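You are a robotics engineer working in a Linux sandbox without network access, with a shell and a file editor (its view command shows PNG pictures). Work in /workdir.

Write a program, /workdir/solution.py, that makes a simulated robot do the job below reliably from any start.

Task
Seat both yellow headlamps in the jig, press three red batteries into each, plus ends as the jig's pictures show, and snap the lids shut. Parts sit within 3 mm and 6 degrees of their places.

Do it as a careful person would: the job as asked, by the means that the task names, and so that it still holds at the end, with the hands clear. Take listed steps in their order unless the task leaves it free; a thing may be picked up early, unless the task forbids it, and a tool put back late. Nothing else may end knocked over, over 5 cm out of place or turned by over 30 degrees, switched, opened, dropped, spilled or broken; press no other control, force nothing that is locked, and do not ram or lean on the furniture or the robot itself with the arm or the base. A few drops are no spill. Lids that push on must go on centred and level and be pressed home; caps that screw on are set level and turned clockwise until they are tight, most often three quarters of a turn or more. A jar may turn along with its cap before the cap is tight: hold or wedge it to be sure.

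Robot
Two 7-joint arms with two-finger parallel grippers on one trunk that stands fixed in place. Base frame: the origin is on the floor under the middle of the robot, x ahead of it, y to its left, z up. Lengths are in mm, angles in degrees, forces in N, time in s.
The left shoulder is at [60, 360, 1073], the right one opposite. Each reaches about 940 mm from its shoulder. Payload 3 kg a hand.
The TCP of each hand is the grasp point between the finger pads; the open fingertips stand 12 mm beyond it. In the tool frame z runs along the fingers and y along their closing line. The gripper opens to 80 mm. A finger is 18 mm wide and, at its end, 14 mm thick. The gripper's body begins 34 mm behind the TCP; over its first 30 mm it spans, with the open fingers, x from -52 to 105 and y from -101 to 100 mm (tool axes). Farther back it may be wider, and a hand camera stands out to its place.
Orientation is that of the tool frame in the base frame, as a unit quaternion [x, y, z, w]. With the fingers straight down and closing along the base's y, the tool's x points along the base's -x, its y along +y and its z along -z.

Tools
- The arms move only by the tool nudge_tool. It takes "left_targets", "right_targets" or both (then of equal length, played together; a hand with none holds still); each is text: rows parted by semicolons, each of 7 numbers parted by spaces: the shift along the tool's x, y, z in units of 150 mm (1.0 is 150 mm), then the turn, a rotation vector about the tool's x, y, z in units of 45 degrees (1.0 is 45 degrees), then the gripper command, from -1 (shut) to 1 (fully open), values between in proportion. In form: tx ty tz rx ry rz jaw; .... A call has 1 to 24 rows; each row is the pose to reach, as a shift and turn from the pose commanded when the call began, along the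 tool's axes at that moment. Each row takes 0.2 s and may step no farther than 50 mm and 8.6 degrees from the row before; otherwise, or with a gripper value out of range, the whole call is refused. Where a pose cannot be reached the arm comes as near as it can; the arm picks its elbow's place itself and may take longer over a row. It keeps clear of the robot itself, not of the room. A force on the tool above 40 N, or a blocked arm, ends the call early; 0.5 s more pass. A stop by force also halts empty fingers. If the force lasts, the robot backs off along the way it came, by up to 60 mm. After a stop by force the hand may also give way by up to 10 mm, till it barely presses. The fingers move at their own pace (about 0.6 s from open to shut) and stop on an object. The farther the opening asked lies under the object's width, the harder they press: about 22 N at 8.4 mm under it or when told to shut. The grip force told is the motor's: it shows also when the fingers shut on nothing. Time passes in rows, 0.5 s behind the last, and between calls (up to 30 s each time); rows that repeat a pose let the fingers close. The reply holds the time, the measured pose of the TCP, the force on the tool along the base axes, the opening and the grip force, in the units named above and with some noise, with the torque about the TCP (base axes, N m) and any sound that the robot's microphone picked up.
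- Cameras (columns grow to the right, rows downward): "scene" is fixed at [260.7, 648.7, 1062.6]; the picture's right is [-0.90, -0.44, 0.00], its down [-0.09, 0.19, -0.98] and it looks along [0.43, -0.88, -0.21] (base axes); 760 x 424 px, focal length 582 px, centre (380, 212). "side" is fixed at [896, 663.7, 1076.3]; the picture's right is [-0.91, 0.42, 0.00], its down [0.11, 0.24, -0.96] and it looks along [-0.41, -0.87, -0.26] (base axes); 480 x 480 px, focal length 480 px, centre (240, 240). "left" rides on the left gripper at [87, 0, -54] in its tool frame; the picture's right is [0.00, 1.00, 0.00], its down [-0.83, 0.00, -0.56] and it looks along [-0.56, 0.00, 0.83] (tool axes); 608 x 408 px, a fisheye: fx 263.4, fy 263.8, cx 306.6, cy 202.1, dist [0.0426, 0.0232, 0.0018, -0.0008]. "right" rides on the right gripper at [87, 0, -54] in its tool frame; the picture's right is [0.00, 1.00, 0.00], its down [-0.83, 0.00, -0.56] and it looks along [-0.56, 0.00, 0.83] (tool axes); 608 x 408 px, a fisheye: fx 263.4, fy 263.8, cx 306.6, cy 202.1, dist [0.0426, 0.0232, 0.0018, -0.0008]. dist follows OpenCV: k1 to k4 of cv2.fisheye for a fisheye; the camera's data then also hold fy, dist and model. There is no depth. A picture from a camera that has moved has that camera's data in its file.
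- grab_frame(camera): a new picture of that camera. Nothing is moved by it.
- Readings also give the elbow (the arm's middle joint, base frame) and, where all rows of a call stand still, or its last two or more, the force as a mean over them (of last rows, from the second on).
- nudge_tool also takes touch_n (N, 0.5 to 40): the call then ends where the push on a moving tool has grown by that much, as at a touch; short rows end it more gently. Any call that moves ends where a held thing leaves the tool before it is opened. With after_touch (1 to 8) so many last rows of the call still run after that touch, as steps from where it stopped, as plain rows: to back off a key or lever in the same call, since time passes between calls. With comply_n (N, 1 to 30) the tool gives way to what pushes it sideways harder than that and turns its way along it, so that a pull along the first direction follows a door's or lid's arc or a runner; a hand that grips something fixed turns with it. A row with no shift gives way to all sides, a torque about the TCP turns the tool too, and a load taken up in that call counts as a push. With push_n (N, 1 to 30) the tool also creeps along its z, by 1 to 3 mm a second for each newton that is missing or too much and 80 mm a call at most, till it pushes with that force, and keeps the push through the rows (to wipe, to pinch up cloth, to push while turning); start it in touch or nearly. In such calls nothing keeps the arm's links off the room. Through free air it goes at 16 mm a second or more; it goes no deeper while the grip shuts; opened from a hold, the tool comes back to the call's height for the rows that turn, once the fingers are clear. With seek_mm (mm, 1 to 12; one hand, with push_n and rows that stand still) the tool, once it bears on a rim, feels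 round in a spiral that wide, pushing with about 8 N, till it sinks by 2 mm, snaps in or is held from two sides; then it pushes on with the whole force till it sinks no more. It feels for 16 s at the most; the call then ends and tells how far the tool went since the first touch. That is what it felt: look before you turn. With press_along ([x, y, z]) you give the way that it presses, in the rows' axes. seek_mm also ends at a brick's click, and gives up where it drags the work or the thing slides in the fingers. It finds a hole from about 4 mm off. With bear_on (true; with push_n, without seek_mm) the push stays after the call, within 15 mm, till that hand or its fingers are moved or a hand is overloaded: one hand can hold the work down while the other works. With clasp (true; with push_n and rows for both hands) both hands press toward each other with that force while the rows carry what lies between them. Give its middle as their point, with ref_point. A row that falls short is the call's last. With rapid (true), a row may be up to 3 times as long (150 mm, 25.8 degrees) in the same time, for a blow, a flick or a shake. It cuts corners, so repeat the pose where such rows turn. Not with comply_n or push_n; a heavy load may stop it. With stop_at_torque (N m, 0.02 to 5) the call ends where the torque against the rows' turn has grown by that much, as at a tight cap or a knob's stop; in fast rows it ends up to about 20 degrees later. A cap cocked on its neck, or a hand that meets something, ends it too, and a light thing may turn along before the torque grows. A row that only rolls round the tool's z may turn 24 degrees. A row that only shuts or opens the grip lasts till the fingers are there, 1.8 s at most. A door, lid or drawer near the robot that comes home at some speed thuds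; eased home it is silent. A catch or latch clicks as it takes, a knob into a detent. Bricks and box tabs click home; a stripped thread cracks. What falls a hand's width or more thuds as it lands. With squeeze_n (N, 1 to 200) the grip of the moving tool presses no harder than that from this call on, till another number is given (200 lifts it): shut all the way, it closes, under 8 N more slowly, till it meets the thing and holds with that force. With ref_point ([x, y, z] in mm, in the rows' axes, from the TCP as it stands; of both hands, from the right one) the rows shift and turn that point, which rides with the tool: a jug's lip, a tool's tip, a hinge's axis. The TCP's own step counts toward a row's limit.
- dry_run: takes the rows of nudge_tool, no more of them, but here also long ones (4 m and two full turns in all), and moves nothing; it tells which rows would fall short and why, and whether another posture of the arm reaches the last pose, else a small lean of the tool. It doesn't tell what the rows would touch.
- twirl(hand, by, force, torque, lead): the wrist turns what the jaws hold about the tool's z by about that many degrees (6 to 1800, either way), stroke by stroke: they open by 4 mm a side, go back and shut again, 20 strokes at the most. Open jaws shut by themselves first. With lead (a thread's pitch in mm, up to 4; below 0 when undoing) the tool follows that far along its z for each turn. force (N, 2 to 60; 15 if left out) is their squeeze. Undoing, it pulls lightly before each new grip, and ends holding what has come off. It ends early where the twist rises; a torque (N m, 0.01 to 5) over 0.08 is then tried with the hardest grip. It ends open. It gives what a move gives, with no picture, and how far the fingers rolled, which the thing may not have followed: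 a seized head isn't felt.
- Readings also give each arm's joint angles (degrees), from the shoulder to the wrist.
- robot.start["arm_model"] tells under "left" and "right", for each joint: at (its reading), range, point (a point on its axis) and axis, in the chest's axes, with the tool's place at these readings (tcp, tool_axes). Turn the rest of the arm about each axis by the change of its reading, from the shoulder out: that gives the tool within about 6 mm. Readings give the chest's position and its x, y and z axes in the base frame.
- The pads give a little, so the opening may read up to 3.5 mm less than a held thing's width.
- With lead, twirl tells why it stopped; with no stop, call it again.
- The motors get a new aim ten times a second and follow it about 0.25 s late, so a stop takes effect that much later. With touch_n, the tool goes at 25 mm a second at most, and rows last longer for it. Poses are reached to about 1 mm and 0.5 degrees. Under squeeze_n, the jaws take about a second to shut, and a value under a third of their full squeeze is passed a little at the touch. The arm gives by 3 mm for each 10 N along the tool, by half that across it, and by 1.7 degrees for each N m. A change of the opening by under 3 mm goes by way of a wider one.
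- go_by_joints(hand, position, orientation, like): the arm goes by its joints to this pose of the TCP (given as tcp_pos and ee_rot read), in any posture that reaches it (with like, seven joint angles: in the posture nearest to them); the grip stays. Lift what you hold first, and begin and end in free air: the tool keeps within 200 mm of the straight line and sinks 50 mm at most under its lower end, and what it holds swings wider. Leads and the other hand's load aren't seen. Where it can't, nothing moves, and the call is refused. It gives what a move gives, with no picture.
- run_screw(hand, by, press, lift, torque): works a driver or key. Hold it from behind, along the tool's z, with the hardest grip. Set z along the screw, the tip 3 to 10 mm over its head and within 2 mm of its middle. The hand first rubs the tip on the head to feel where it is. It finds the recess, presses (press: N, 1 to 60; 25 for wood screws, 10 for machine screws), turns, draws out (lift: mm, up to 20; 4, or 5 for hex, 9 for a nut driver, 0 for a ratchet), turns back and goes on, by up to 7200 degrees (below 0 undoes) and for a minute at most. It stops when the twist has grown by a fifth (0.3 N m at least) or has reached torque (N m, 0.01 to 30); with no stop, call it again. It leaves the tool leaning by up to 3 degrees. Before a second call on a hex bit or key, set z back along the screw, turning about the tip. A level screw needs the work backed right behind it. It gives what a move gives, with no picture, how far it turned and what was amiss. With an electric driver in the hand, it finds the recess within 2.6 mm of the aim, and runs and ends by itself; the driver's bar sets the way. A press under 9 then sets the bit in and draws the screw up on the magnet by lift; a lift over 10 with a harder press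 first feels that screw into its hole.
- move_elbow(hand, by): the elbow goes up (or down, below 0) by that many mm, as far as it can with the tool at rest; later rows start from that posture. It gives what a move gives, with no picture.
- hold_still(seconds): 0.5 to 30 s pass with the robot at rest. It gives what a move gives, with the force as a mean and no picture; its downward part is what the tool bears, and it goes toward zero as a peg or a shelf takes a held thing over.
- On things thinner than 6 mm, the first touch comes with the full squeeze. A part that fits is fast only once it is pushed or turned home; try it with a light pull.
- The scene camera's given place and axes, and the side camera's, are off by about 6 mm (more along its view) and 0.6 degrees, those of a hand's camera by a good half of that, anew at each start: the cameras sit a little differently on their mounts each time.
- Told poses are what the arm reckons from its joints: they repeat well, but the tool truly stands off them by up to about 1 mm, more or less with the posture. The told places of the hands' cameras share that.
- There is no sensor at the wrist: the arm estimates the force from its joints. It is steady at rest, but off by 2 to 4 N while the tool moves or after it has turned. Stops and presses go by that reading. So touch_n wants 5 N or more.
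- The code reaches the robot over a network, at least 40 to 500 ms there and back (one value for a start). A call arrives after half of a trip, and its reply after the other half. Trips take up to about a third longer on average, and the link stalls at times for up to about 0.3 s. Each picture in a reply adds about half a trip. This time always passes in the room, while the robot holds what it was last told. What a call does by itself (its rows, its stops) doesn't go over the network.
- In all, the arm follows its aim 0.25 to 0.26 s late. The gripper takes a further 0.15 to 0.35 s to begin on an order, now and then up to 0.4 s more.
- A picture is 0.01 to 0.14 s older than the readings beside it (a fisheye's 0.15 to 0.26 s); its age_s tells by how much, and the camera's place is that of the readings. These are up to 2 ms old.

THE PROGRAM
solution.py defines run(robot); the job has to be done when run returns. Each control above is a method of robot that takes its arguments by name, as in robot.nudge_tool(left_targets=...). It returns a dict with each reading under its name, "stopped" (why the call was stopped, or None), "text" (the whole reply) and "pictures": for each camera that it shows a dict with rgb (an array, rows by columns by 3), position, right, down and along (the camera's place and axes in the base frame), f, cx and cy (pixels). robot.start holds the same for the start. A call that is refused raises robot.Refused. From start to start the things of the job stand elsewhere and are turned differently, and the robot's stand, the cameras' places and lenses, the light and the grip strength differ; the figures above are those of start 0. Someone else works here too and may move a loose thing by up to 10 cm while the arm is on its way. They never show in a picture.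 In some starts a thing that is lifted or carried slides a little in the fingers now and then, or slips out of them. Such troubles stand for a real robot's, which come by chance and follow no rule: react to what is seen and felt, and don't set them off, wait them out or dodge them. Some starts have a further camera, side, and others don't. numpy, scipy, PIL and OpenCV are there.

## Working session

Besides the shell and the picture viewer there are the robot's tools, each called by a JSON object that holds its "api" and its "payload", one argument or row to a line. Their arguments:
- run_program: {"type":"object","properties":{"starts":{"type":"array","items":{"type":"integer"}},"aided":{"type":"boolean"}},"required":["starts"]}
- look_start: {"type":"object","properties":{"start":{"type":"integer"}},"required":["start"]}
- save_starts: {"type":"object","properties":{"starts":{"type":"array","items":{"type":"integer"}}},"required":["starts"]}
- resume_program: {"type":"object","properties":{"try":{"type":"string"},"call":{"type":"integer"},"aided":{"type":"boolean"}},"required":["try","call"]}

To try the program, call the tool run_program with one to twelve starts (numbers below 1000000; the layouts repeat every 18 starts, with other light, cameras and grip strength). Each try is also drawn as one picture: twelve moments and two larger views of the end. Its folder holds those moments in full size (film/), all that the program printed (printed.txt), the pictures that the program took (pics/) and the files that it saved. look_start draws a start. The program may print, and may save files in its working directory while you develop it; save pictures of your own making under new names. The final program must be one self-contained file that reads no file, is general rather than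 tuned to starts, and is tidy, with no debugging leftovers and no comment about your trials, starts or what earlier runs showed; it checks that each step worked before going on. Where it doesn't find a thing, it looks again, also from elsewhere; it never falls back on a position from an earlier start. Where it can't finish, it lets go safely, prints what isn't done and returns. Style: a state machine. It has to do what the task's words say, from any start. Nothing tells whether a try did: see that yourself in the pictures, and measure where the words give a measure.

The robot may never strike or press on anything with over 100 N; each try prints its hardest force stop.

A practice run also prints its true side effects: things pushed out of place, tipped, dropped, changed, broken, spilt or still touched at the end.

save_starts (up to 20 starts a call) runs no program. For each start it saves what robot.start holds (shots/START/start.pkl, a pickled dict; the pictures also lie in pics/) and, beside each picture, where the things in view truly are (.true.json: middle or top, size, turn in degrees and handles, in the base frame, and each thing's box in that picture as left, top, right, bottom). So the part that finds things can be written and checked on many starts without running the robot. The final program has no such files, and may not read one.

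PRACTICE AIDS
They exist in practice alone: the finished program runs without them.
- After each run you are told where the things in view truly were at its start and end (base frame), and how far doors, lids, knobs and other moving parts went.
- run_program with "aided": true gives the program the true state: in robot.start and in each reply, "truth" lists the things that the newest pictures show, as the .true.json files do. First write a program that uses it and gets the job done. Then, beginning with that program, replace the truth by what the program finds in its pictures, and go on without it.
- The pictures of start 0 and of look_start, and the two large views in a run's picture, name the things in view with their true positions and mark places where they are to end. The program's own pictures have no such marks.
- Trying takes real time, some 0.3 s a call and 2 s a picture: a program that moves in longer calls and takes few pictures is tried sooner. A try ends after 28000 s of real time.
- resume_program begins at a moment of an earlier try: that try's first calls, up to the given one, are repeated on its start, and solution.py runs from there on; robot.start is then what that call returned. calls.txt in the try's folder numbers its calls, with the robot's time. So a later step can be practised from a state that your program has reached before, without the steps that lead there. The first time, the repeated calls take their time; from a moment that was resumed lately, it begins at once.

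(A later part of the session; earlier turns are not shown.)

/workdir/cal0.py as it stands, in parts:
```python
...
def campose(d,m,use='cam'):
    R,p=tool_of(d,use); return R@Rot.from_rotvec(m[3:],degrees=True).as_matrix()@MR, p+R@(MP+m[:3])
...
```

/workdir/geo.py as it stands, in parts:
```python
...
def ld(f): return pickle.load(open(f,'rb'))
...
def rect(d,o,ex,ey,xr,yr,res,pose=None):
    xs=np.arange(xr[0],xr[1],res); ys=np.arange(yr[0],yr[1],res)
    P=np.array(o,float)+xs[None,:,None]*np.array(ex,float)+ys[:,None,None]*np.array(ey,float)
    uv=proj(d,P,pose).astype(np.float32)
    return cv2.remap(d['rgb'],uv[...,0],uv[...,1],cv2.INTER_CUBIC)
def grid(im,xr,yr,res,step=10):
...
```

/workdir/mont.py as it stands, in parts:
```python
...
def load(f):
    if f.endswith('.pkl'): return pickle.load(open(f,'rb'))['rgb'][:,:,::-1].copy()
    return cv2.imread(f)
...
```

View /workdir/tmp/m.png

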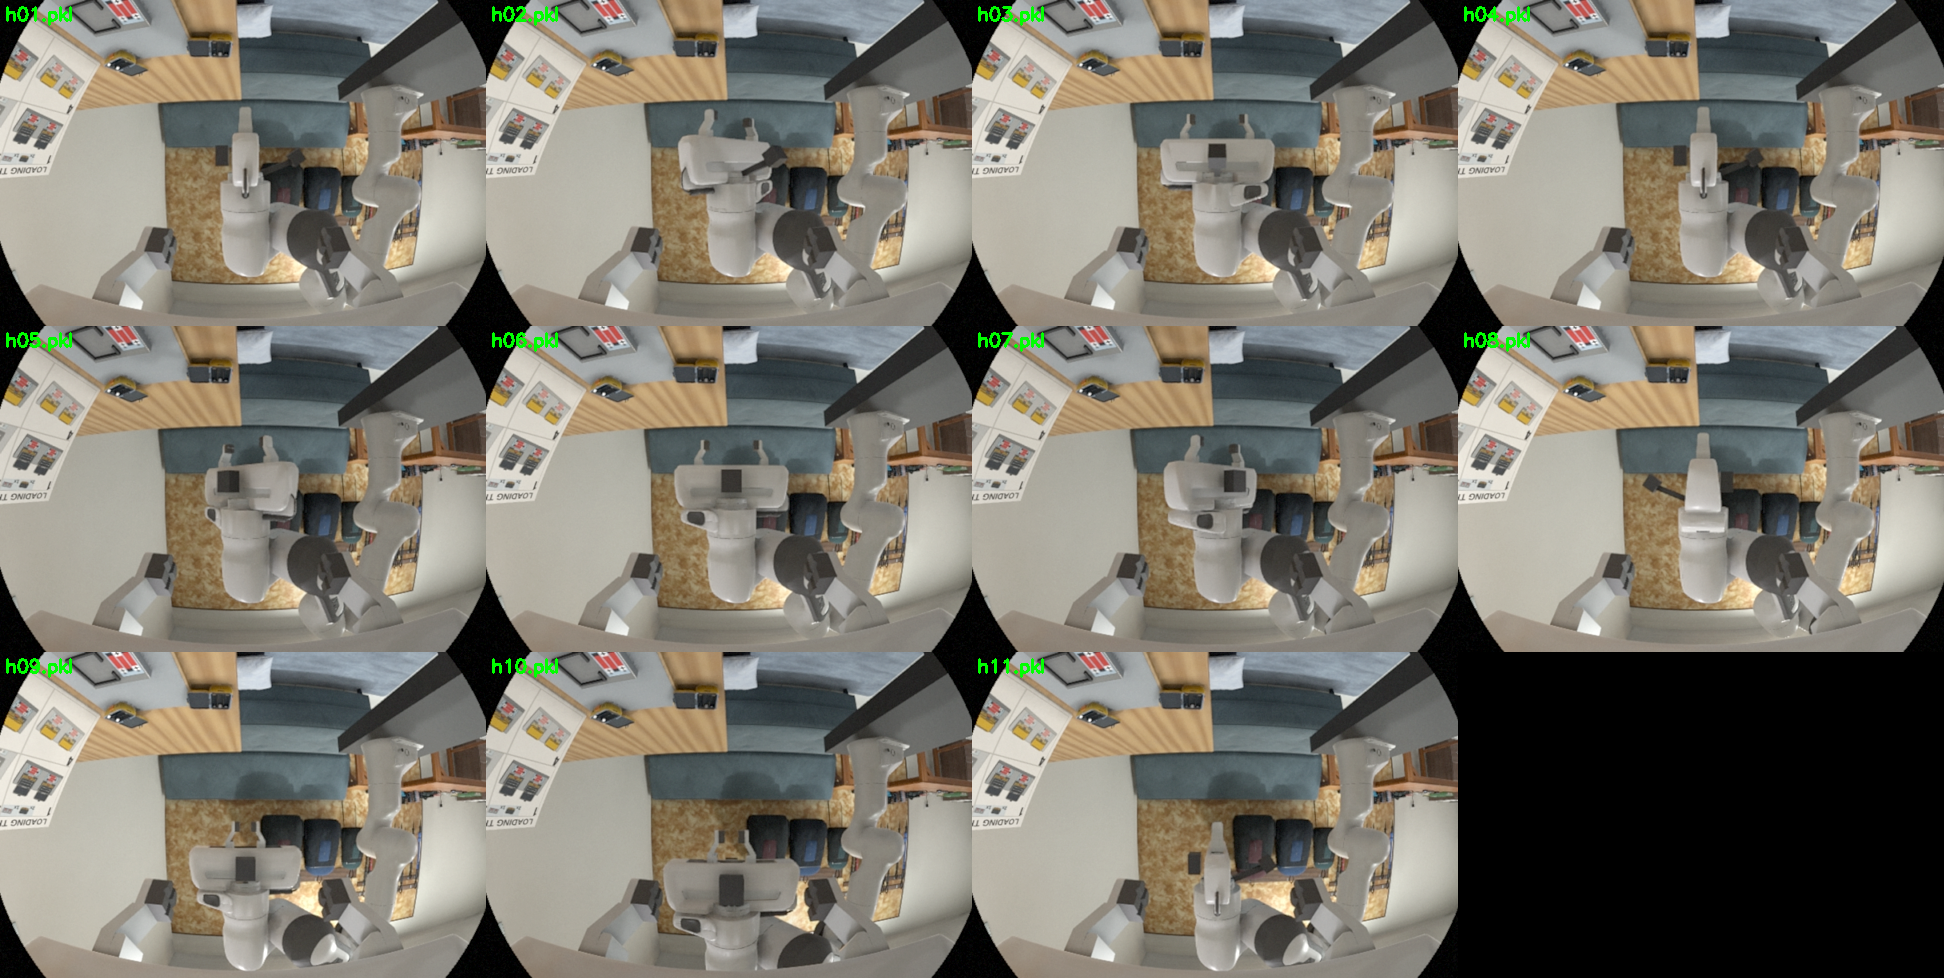

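```bash
cd /workdir; ls; cat devlib.py; cat geo.py; cat cal0.py; cat mont.py
```

```text
__pycache__
cal0.py
devlib.py
geo.py
mont.py
pics
runs
shots
solution.py
start0
tmp
import numpy as np, pickle, os, math
from scipy.spatial.transform import Rotation as Rot

def Rz(deg): return Rot.from_euler('z',deg,degrees=True).as_matrix()
def Rax(ax,deg):
    ax=np.array(ax,float); return Rot.from_rotvec(ax/np.linalg.norm(ax)*math.radians(deg)).as_matrix()
DOWN=np.diag([-1.,1,-1])
def down(yaw): return Rz(yaw)@DOWN

class Arm:
    def __init__(s,robot,name,verbose=True):
        s.robot=robot; s.name=name; s.verbose=verbose
        s.take(robot.start); s.cp=s.p.copy(); s.cR=s.R.copy(); s.jaw=s.w
    def take(s,r):
        n=s.name; s.r=r
        if n+'_tcp_pos' not in r: return
        s.p=np.array(r[n+'_tcp_pos'],float); s.R=Rot.from_quat(r[n+'_ee_rot']).as_matrix()
        s.f=np.array(r[n+'_ft_force'],float); s.w=r[n+'_gripper_width']; s.tq=np.array(r[n+'_torque'],float)
        s.q=np.array(r[n+'_joint angles'],float)
    def rows(s,poses):
        out=[]
        for p,R,j in poses:
            t=s.cR.T@(p-s.cp)/150; rv=Rot.from_matrix(s.cR.T@R).as_rotvec(degrees=True)/45
            out.append(' '.join('%.5f'%v for v in [*t,*rv,np.clip(j/40-1,-1,1)]))
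        return '; '.join(out)
    def play(s,poses,**kw):
        r=s.robot.nudge_tool(**{s.name+'_targets':s.rows(poses)},**kw)
        s.take(r); s.cp,s.cR,s.jaw=np.array(poses[-1][0],float),poses[-1][1],poses[-1][2]
        if r['stopped'] or kw.get('push_n') or kw.get('comply_n'): s.cp,s.cR=s.p.copy(),s.R.copy()
        if s.verbose:
            extra=[l for l in r['text'].split('\n') if not any(l.startswith(k) for k in("left_","right_","chest","t:","left joints","right joints"))]
            print(f"t={r['t']:.1f} {s.name} p={s.p} err={np.round(s.p-poses[-1][0],1)} f={s.f} tq={s.tq} w={s.w} g={r[s.name+'_grip_force']} stop={r['stopped']} {extra}")
        return r
    def move(s,p=None,R=None,jaw=None,step=40,turn=8,hold=0,**kw):
        p=s.cp.copy() if p is None else np.array(p,float); R=s.cR if R is None else R; jaw=s.jaw if jaw is None else jaw
        p0,R0=s.cp.copy(),s.cR.copy()
        rv=Rot.from_matrix(R0.T@R).as_rotvec(degrees=True)
        n=max(1,int(math.ceil(max(np.linalg.norm(p-p0)/step,np.linalg.norm(rv)/turn))))
        poses=[(p0+(p-p0)*k/n,R0@Rot.from_rotvec(rv*k/n,degrees=True).as_matrix(),jaw) for k in range(1,n+1)]
        poses+=[poses[-1]]*hold
        for i in range(0,len(poses),20):
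            r=s.play(poses[i:i+20],**kw)
            if r['stopped']: break
        return r
    def by(s,d,**kw): return s.move(s.cp+np.array(d,float),**kw)
    def snap(s,tag,cam=None):
        cam=cam or s.name
        r=s.robot.grab_frame(camera=cam)
        d=dict(r['pictures'][cam]); d['tcp']=s.p; d['R']=s.R; d['w']=s.w; d['truth']=r.get('truth')
        pickle.dump(d,open(tag+'.pkl','wb')); return r
def things(r,name):
    t=r['truth']
    if isinstance(t,dict): t=t['things']
    return [x for x in t if x['name']==name]

def yaw_of(R): return math.degrees(math.atan2(-R[1,0],-R[0,0]))
def pose_cam(target,dist,yaw,pitch):
    """tool pose whose camera looks at target; pitch = lean of the tool about its y"""
    R=down(yaw)@Rax([0,1,0],pitch)
    along=R@np.array([-.562,0,.827]); cam=np.array(target,float)-dist*along
    return cam-R@np.array([86.7,0,-53.2]),R
def goto(a,p,R,via=None,**kw):
    y0,y1=yaw_of(a.cR),yaw_of(R)
    if via is not None:
        a.move((a.cp+np.array(p))/2,down(via))
    return a.move(p,R,hold=2,**kw)

def show(r,names=('winter headlamp','lithium battery','battery contact spring','winter headlamp lid'),near=None,rad=70):
    for t in r.get('truth') or []:
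        if t['name'] in names and (near is None or np.linalg.norm(np.array(t['centre'])-near)<rad):
            print('     ',t['name'],t['centre'],t.get('yaw',''),t.get('tilt',''),t.get('foot_top_z',''),t.get('now',''))
import numpy as np,cv2,pickle,glob
from scipy.spatial.transform import Rotation as Rot
np.set_printoptions(precision=3,suppress=True,linewidth=170)
def ld(f): return pickle.load(open(f,'rb'))
def told(d): return np.array([d['right'],d['down'],d['along']]).T, np.array(d['position'],float)
def proj(d,P,pose=None):
    Rc,c=pose or told(d)
    q=(np.asarray(P,float)-c)@Rc
    r=np.hypot(q[...,0],q[...,1])+1e-9; th=np.arctan2(r,q[...,2]); k=d['dist']; t2=th*th
    s=th*(1+t2*(k[0]+t2*(k[1]+t2*(k[2]+t2*k[3]))))/r
    return np.stack([d['f']*q[...,0]*s+d['cx'],d['fy']*q[...,1]*s+d['cy']],-1)
def rays(d,uv,pose=None):
    Rc,c=pose or told(d); uv=np.asarray(uv,float)
    x=(uv[...,0]-d['cx'])/d['f']; y=(uv[...,1]-d['cy'])/d['fy']; r=np.hypot(x,y)+1e-9; th=r.copy(); k=d['dist']
    for _ in range(8):
        t2=th*th; th=r/(1+t2*(k[0]+t2*(k[1]+t2*(k[2]+t2*k[3]))))
    return np.stack([np.sin(th)*x/r,np.sin(th)*y/r,np.cos(th)],-1)@Rc.T
def rect(d,o,ex,ey,xr,yr,res,pose=None):
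    xs=np.arange(xr[0],xr[1],res); ys=np.arange(yr[0],yr[1],res)
    P=np.array(o,float)+xs[None,:,None]*np.array(ex,float)+ys[:,None,None]*np.array(ey,float)
    uv=proj(d,P,pose).astype(np.float32)
    return cv2.remap(d['rgb'],uv[...,0],uv[...,1],cv2.INTER_CUBIC)
def grid(im,xr,yr,res,step=10):
    im=im.copy()
    for x in range(int(np.ceil(xr[0]/step))*step,int(xr[1]),step):
        u=int(round((x-xr[0])/res)); cv2.line(im,(u,0),(u,8),(0,255,0),1); cv2.putText(im,str(x),(u-8,20),0,.35,(0,255,0),1)
        for y in range(int(np.ceil(yr[0]/step))*step,int(yr[1]),step):
            v=int(round((y-yr[0])/res)); cv2.circle(im,(u,v),1,(0,255,0),-1)
    for y in range(int(np.ceil(yr[0]/step))*step,int(yr[1]),step):
        v=int(round((y-yr[0])/res)); cv2.line(im,(0,v),(8,v),(0,255,0),1); cv2.putText(im,str(y),(10,v+4),0,.35,(0,255,0),1)
    return im
from geo import *
from scipy.optimize import least_squares
from scipy.ndimage import map_coordinates,gaussian_filter
MP=np.array([86.7,0,-53.1]); MR=np.array([[0,1,0],[-.8271,0,-.562],[-.562,0,.8271]]).T
u,_,vt=np.linalg.svd(MR); MR=u@vt
def tool_of(d,use='cam'):
    Rc,c=told(d); u,_,vt=np.linalg.svd(Rc); Rc=u@vt; R=Rc@MR.T
    return (R,c-R@MP) if use=='cam' else (R,d['tcp'])
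def campose(d,m,use='cam'):
    R,p=tool_of(d,use); return R@Rot.from_rotvec(m[3:],degrees=True).as_matrix()@MR, p+R@(MP+m[:3])
def pattern(g):
    # g: x0, pitch, half height, half length, black len, white len, label y
    x0,pitch,hh,hl,bl,wl,ly=g; P=[];N=[];C=[]
    def seg(a,b,n,c,k):
        for t in (np.arange(k)+.5)/k: P.append([*(np.array(a)*(1-t)+np.array(b)*t),0]); N.append([*n,0]); C.append(c)
    for s in(-1,1):
        for r in(-1,0,1):
            d=1 if r else -1; x=x0+r*pitch; y=s*ly; a=y-d*(hl-bl); b=y+d*(hl-wl)
            for e in(-1,1): seg((x+e*hh,a+d*2),(x+e*hh,b-d*2),(e,0),0,6)
            seg((x-3,a),(x+3,a),(0,-d),0,4); seg((x-3,b),(x+3,b),(0,d),0,4)
            seg((x-3,y-d*hl),(x+3,y-d*hl),(0,d),1,4)
    return np.array(P),np.array(N),np.array(C)
def measure(d,pose,P,N,C,rng):
    im=d['rgb'].astype(np.float32); ch=[im[...,0]-im[...,1],im[...,1]]
    uv=proj(d,P,pose); T=np.cross(N,[0,0,1.]); t=proj(d,P+T*.1,pose)-uv; n=np.stack([t[:,1],-t[:,0]],1); n/=np.linalg.norm(n,axis=1)[:,None]
    n*=np.sign(((proj(d,P+N*.1,pose)-uv)*n).sum(1))[:,None]
    s=np.arange(-rng,rng+.01,.25); Q=uv[:,None]+s[None,:,None]*n[:,None]
    g=np.zeros(Q.shape[:2])
    for c in(0,1):
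        I=gaussian_filter(ch[c],.8); k=C==c
        f=lambda q:map_coordinates(I,[q[...,1],q[...,0]],order=1)
        g[k]=f(Q[k]-.75*n[k][:,None])-f(Q[k]+.75*n[k][:,None])
    j=g.argmax(1); ok=(j>0)&(j<len(s)-1)&(g.max(1)>8); j=np.clip(j,1,len(s)-2); i=np.arange(len(j))
    w=np.maximum(g-.7*g.max(1,keepdims=True),0)*(abs(s[None]-s[j][:,None])<2.1); off=(w*s).sum(1)/(w.sum(1)+1e-9)
    return uv+off[:,None]*n,n,ok&(uv[:,1]>3)&(uv[:,1]<270)&(np.hypot(uv[:,0]-306,uv[:,1]-202)<290)
def jigpts(P,j): return P@Rot.from_euler('z',j[3],degrees=True).as_matrix().T+j[:3]
def coarse(d,m,j,g):
    pose=campose(d,m); im=rect(d,j[:3],(0,1,0),(1,0,0),(-110,110),(-70,10),.5,pose).astype(np.float32); red=im[...,0]-im[...,1]
    t=np.zeros((80,360),np.float32); X,Y=np.meshgrid(np.arange(-50,-10,.5),np.arange(-90,90,.5),indexing='ij')
    for s in(-1,1):
        for r in(-1,0,1):
            dd=1 if r else -1; t+=(abs(X-g[0]-r*g[1])<g[2])&(dd*(Y-s*g[6])>-(g[3]-g[4]))&(dd*(Y-s*g[6])<g[3]-g[5])
    c=cv2.matchTemplate(red,t,cv2.TM_CCOEFF_NORMED); v,u=np.unravel_index(c.argmax(),c.shape)
    return np.array([v*.5-20,u*.5-20,0]),c.max()
if __name__=='__main__':
  for pre in('rj','lj'):
   for use in('cam','tcp'):
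    ds=[ld(f) for f in sorted(glob.glob(f'runs/003_start0/{pre}*.pkl'))]
    g=np.array([-32,11.2,4.7,23,6.5,10.5,50]); m=np.zeros(6); j=np.array([718,-80,766,0.])
    sh=[coarse(d,m,j,g) for d in ds]; ds=[d for d,s in zip(ds,sh) if s[1]>.6]; sh=[s for s in sh if s[1]>.6]
    for it in range(5):
        P,N,C=pattern(g)
        M=[measure(d,campose(d,m,use),jigpts(P,j)+(s[0] if it==0 else 0),N,C,3) for d,s in zip(ds,sh)]
        def res(x,split=False):
            gg=np.r_[g[0],x[10:16]]; W=jigpts(pattern(gg)[0],x[6:10])
            r=[(((proj(d,W,campose(d,x[:6],use))-q)*n).sum(1))[ok] for d,(q,n,ok) in zip(ds,M)]
            return r if split else np.concatenate(r)
        x=least_squares(res,np.r_[m,j,g[1:]],loss='soft_l1',f_scale=.5).x; m,j,g=x[:6],x[6:10],np.r_[g[0],x[10:]]
    print(pre,use,'m',m,'j',j,'g',g); print('  rms',np.array([np.sqrt(np.mean(r**2)) for r in res(x,True)]))
    W=jigpts(pattern(g)[0],j)
    for d,(q,n,ok) in zip(ds,M):
        if use=='tcp': break
        Rc,c=campose(d,m,use)
        f=lambda e:(((proj(d,W,(Rot.from_rotvec(e[3:],degrees=True).as_matrix()@Rc,c+e[:3]))-q)*n).sum(1))[ok]
        e=least_squares(lambda e:f(np.r_[e,0,0,0]),np.zeros(3),loss='soft_l1',f_scale=.5).x
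        print('    ',d['tcp'],e,np.sqrt(np.mean(f(np.r_[e,0,0,0])**2)).round(2),ok.sum(),d['R'].T@(d['tcp']-tool_of(d)[1])*0+(d['tcp']-tool_of(d)[1]))
    np.save(f'tmp/m_{pre}_{use}.npy',m)
import sys,pickle,cv2,numpy as np
def load(f):
    if f.endswith('.pkl'): return pickle.load(open(f,'rb'))['rgb'][:,:,::-1].copy()
    return cv2.imread(f)
def mont(files,cols=2,scale=1.5,crop=None,out='tmp/m.png',gamma=1.0):
    ims=[]
    for f in files:
        im=load(f) if isinstance(f,str) else f
        if crop: im=im[crop[1]:crop[3],crop[0]:crop[2]]
        if gamma!=1: im=(255*(im/255.)**gamma).astype(np.uint8)
        im=cv2.resize(im,None,fx=scale,fy=scale,interpolation=cv2.INTER_CUBIC)
        if isinstance(f,str): cv2.putText(im,f.split('/')[-1],(5,20),0,0.6,(0,255,0),2)
        ims.append(im)
    h=max(i.shape[0] for i in ims); w=max(i.shape[1] for i in ims)
    ims=[cv2.copyMakeBorder(i,0,h-i.shape[0],0,w-i.shape[1],0) for i in ims]
    while len(ims)%cols: ims.append(np.zeros_like(ims[0]))
    cv2.imwrite(out,np.vstack([np.hstack(ims[k:k+cols]) for k in range(0,len(ims),cols)]))
if __name__=='__main__':
    import argparse
    a=argparse.ArgumentParser(); a.add_argument('f',nargs='+'); a.add_argument('-c',type=int,default=2); a.add_argument('-s',type=float,default=1.5); a.add_argument('-x',type=int,nargs=4); a.add_argument('-o',default='/workdir/tmp/m.png'); a.add_argument('-g',type=float,default=1)
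    a=a.parse_args(); mont(a.f,a.c,a.s,a.x,a.o,a.g)
```

```bash
cd /workdir; cat solution.py; ls runs/008_start0 runs/008_start0/pics | head -60; ls shots/0 shots/0/pics; cat shots/0/pics/*scene*.true.json | head -120
```

```text
import sys,os,time
sys.path.insert(0,'/workdir')
from devlib import *
def run(robot):
    L=Arm(robot,'left'); R=Arm(robot,'right')
    k=0
    def snap(tag):
        nonlocal k; k+=1; r=robot.grab_frame(camera='right'); d=dict(r['pictures']['right']); d['tcp']=R.p; d['R']=R.R; d['lp']=L.p; d['lR']=L.R; d['w']=R.w; d['lw']=L.w; pickle.dump(d,open(f'{tag}{k:02d}.pkl','wb'))
    t0=time.time()
    # right camera looks horizontally toward +y
    Rr=down(90)@Rax([0,1,0],56)
    if (Rr@np.array([-.562,0,.827]))[1]<.9: Rr=down(90)@Rax([0,1,0],-56)
    L.move([520,130,900],down(0))
    R.move([520,-250,1000],down(90)); R.move([520,-150,1020],Rr,hold=2)
    for yaw in (0,45,90,0,-45,-90,-135,-180):
        L.move([520,130,900],down(yaw),hold=2); snap('h')
    print(time.time()-t0)
    L.move([520,130,1000],down(-90),hold=2,jaw=20); snap('h')
    L.move([520,60,1010],down(-90),hold=2,jaw=20); snap('h')
    L.move([520,130,1000],down(0),hold=2,jaw=20); snap('h')
    t0=time.time()
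    for i in range(5): robot.grab_frame(camera='left')
    print('5 pics',time.time()-t0); t0=time.time()
    for i in range(5): robot.hold_still(seconds=4)
    print('20 s',time.time()-t0)
runs/008_start0:
calls.txt
film
film.png
h01.pkl
h02.pkl
h03.pkl
h04.pkl
h05.pkl
h06.pkl
h07.pkl
h08.pkl
h09.pkl
h10.pkl
h11.pkl
pics
printed.txt
solution.py

runs/008_start0/pics:
000_left.json
000_left.png
000_right.json
000_right.png
000_scene.json
000_scene.png
000_side.json
000_side.png
006_right.json
006_right.png
009_right.json
009_right.png
011_right.json
011_right.png
014_right.json
014_right.png
016_right.json
016_right.png
019_right.json
019_right.png
021_right.json
021_right.png
024_right.json
024_right.png
026_right.json
026_right.png
029_right.json
029_right.png
031_right.json
031_right.png
032_left.json
032_left.png
033_left.json
033_left.png
034_left.json
034_left.png
036_left.json
036_left.png
037_left.json
037_left.png
shots/0:
pics
start.pkl

shots/0/pics:
000_left.json
000_left.png
000_left.true.json
000_right.json
000_right.png
000_right.true.json
000_scene.json
000_scene.png
000_scene.true.json
000_side.json
000_side.png
000_side.true.json
{"time_s": 0.0, "things": [{"name": "winter headlamp", "centre": [568.0, 119.0, 750.0], "size": [66.0, 42.0, 21.0], "yaw": 82.0, "tilt": 0, "foot_top_z": [740.0, 761.0], "box": [308, 350, 368, 394]}, {"name": "lithium battery", "centre": [723.0, -392.0, 745.0], "size": [44.0, 10.0, 10.0], "yaw": -98.0, "tilt": 0, "foot_top_z": [740.0, 750.0], "box": [388, 243, 403, 252]}, {"name": "lithium battery", "centre": [568.0, -316.0, 745.0], "size": [44.0, 10.0, 10.0], "yaw": 91.0, "tilt": 0, "foot_top_z": [740.0, 750.0], "box": [452, 262, 464, 275]}, {"name": "lithium battery", "centre": [814.0, -192.0, 756.0], "size": [44.0, 10.0, 10.0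], "yaw": 16.0, "tilt": 0, "foot_top_z": [751.0, 761.0], "box": [291, 261, 316, 268]}, {"name": "winter headlamp", "centre": [783.0, 120.0, 761.0], "size": [66.0, 42.0, 21.0], "yaw": -159.0, "tilt": 0, "foot_top_z": [751.0, 772.0], "box": [159, 316, 219, 344]}, {"name": "lithium battery", "centre": [581.0, -92.0, 745.0], "size": [44.0, 10.0, 10.0], "yaw": 155.0, "tilt": 0, "foot_top_z": [740.0, 750.0], "box": [389, 303, 414, 318]}, {"name": "lithium battery", "centre": [871.0, -311.0, 745.0], "size": [44.0, 10.0, 10.0], "yaw": 83.0, "tilt": 41, "foot_top_z": [738.0, 752.0], "box": [306, 244, 320, 253]}, {"name": "lithium battery", "centre": [650.0, -260.0, 756.0], "size": [44.0, 10.0, 10.0], "yaw": -170.0, "tilt": 0, "foot_top_z": [751.0, 761.0], "box": [391, 262, 416, 269]}, {"name": "winter headlamp lid", "centre": [608.0, 113.0, 757.0], "handles": [[631.0, 110.0, 759.0]], "moves": "turns", "axis": [0.14, 0.99, 0.0], "pivot": [588.0, 116.0, 761.0], "now": 180.0, "shut_open": [0.0, 180.0], "box": [280, 342, 339, 374]}, {"name": "winter headlamp lid", "centre": [768.0, 158.0, 768.0], "handles": [[760.0, 179.0, 770.0]], "moves": "turns", "axis": [-0.93, -0.36, 0.0], "pivot": [776.0, 139.0, 772.0], "now": 180.0, "shut_open": [0.0, 180.0], "box": [144, 328, 208, 350]}, {"name": "battery contact spring", "centre": [576.0, 95.0, 757.0], "moves": "slides", "axis": [-0.14, -0.99, 0.0], "now": -0.0, "shut_open": [0.0, 3.0], "box": [339, 353, 345, 361]}, {"name": "headlamp button", "centre": [546.0, 122.0, 749.0], "moves": "slides", "axis": [0.99, -0.14, 0.0], "now": -0.0, "shut_open": [0.0, 2.0], "box": [349, 373, 359, 386]}, {"name": "lamp jig", "centre": [718.0, -80.0, 762.0], "size": [200.0, 105.0, 22.0], "yaw": -90.0, "tilt": 0, "foot_top_z": [751.0, 772.0], "box": [248, 263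, 376, 324]}, {"name": "lamp kit board", "centre": [725.0, -100.0, 751.0], "size": [500.0, 210.0, 22.0], "yaw": -90.0, "tilt": 0, "foot_top_z": [740.0, 762.0], "box": [147, 245, 437, 383]}]}
```

```bash
cd /workdir; python mont.py runs/008_start0/h01.pkl runs/008_start0/h03.pkl runs/008_start0/h05.pkl runs/008_start0/h06.pkl runs/008_start0/h08.pkl runs/008_start0/h09.pkl -c 2 -s 1.5
```

```text
(no output)
```

View /workdir/tmp/m.png

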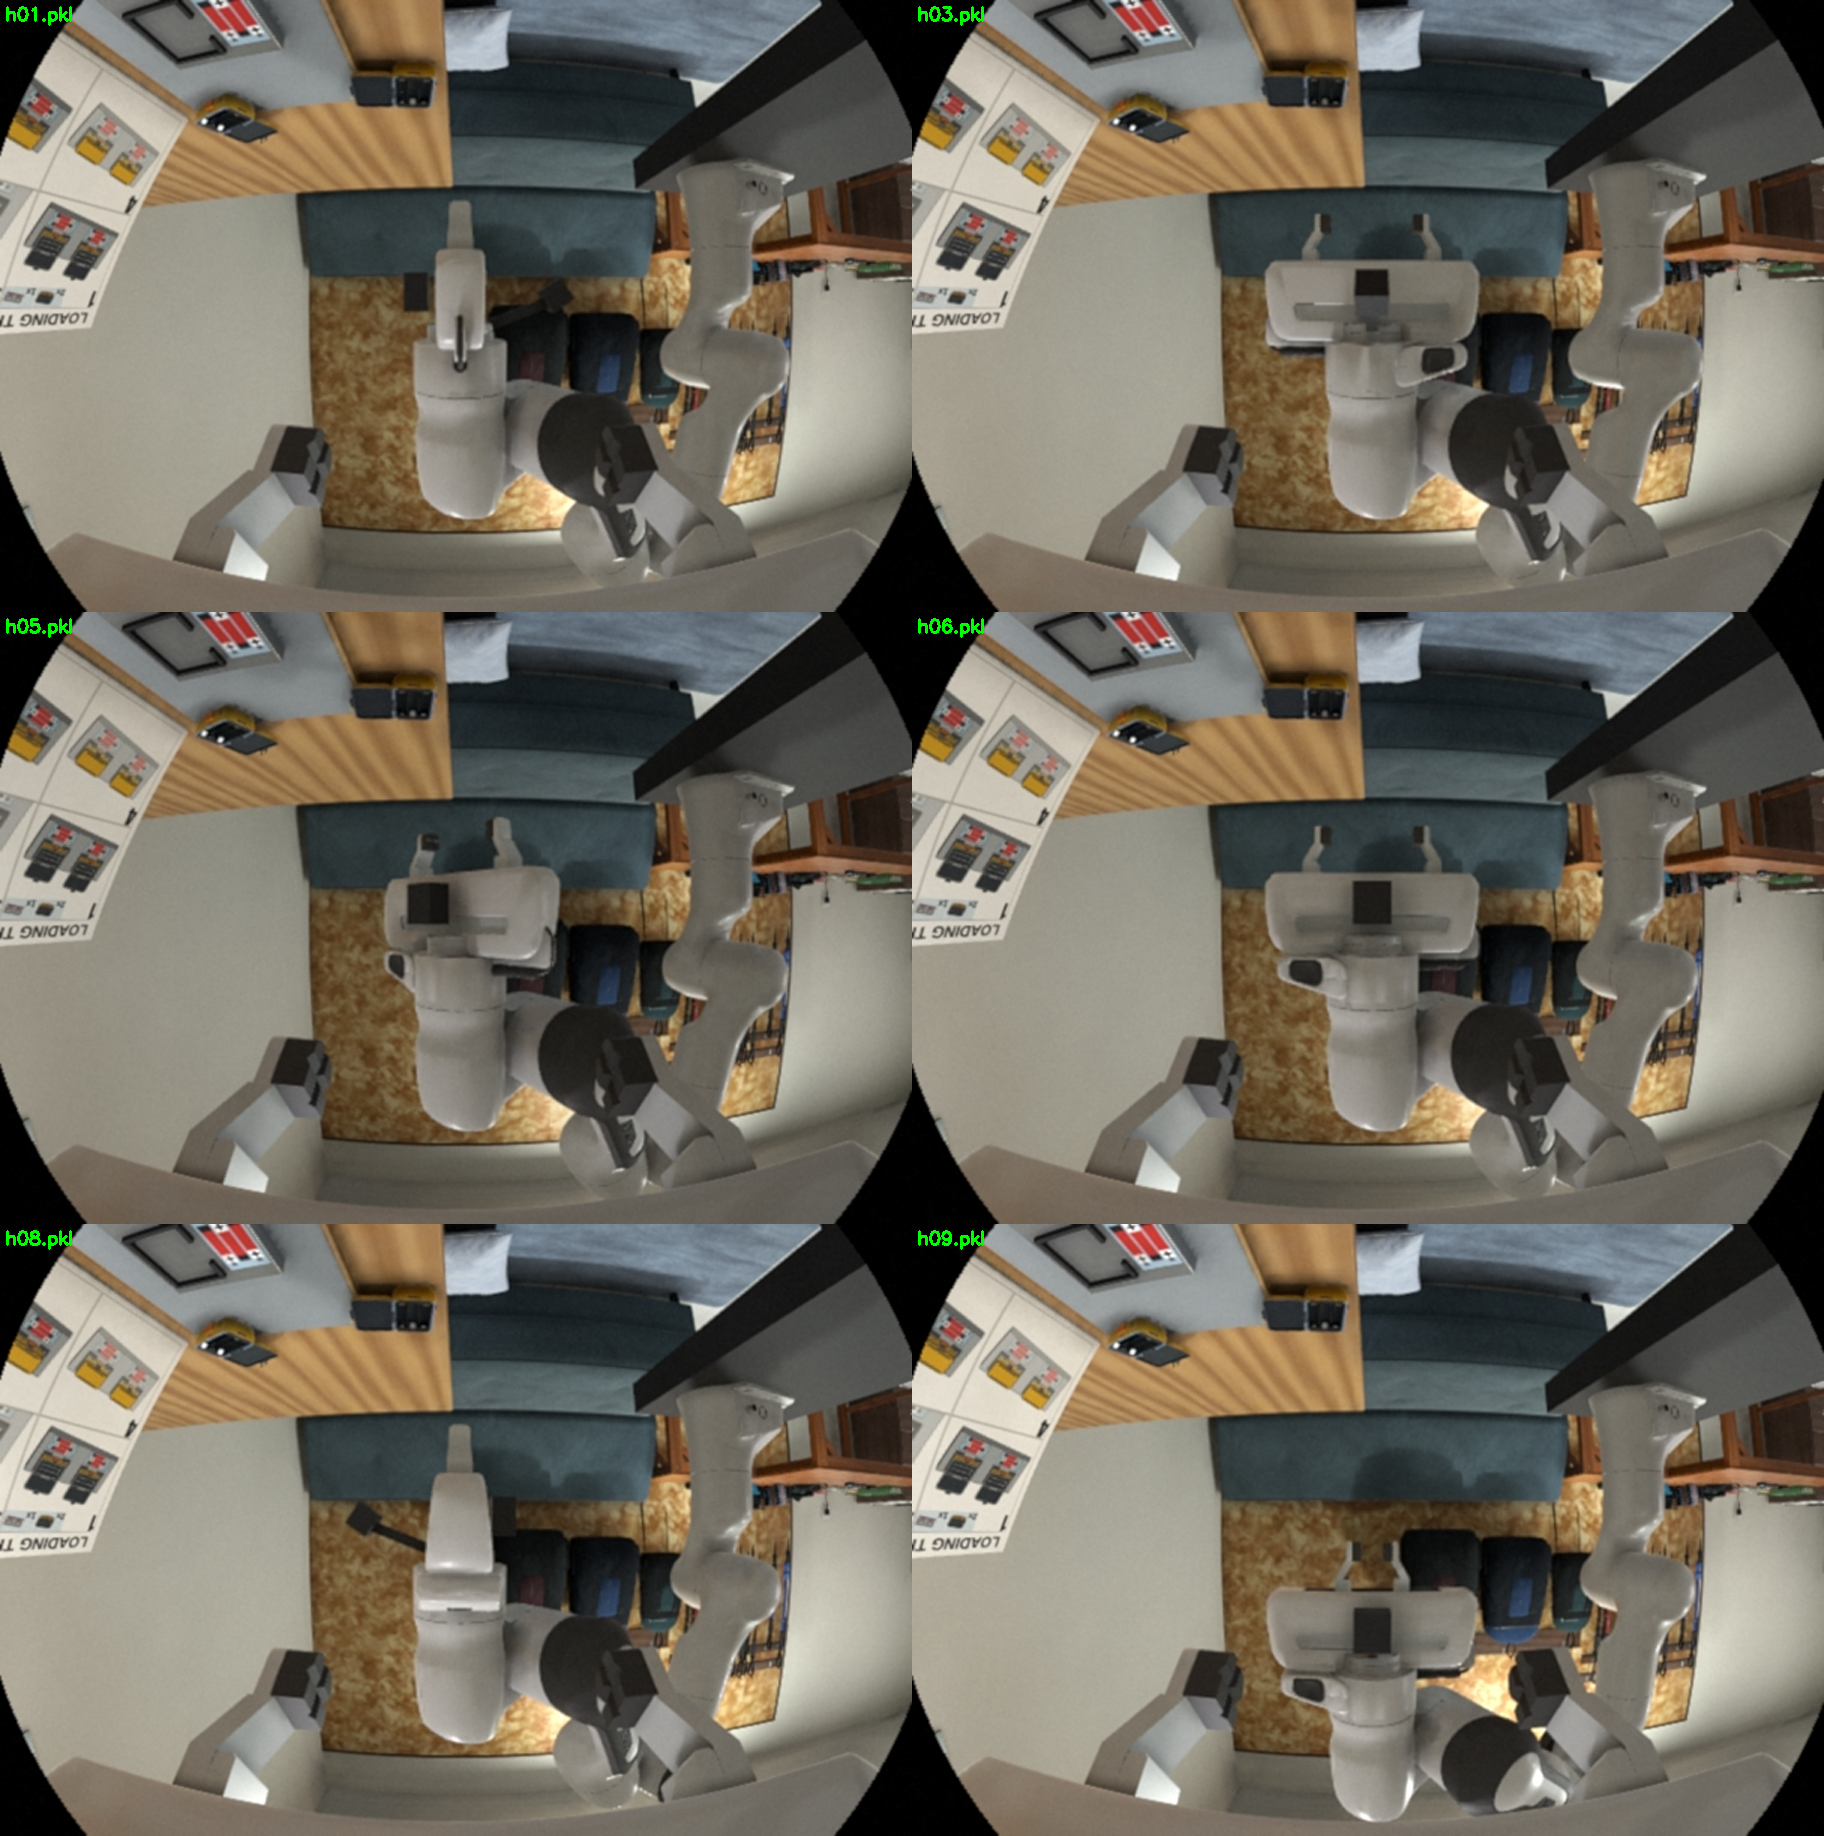

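View /workdir/start0/pics/000_scene.png

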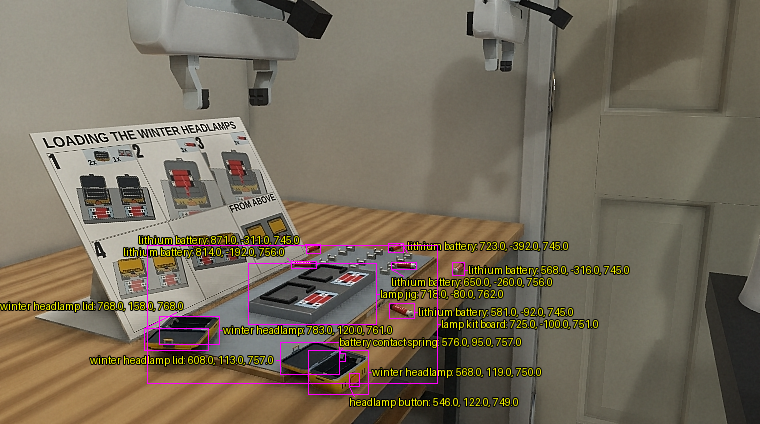

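```bash
cd /workdir; cat > tmp/hm.py <<'E'
import sys; sys.path.insert(0,'/workdir')
from geo import *
from cal0 import campose
m=np.load('tmp/m_rj_tcp.npy')
ims=[]
for f,ax in (('h01',0),('h03',1),('h08',0),('h09',1)):
    d=ld(f'runs/008_start0/{f}.pkl'); pose=campose(d,m,'tcp')
    xr=(-140,140); yr=(-250,30)
    im=rect(d,d['lp'],d['lR'][:,ax],d['lR'][:,2],xr,yr,.33,pose)
    im=(255*(im/255.)**.7).astype(np.uint8)
    ims.append(grid(im,xr,yr,.33,20)[:,:,::-1])
cv2.imwrite('tmp/m.png',np.vstack([np.hstack(ims[:2]),np.hstack(ims[2:])]))
E
python tmp/hm.py
```

```text
(no output)
```

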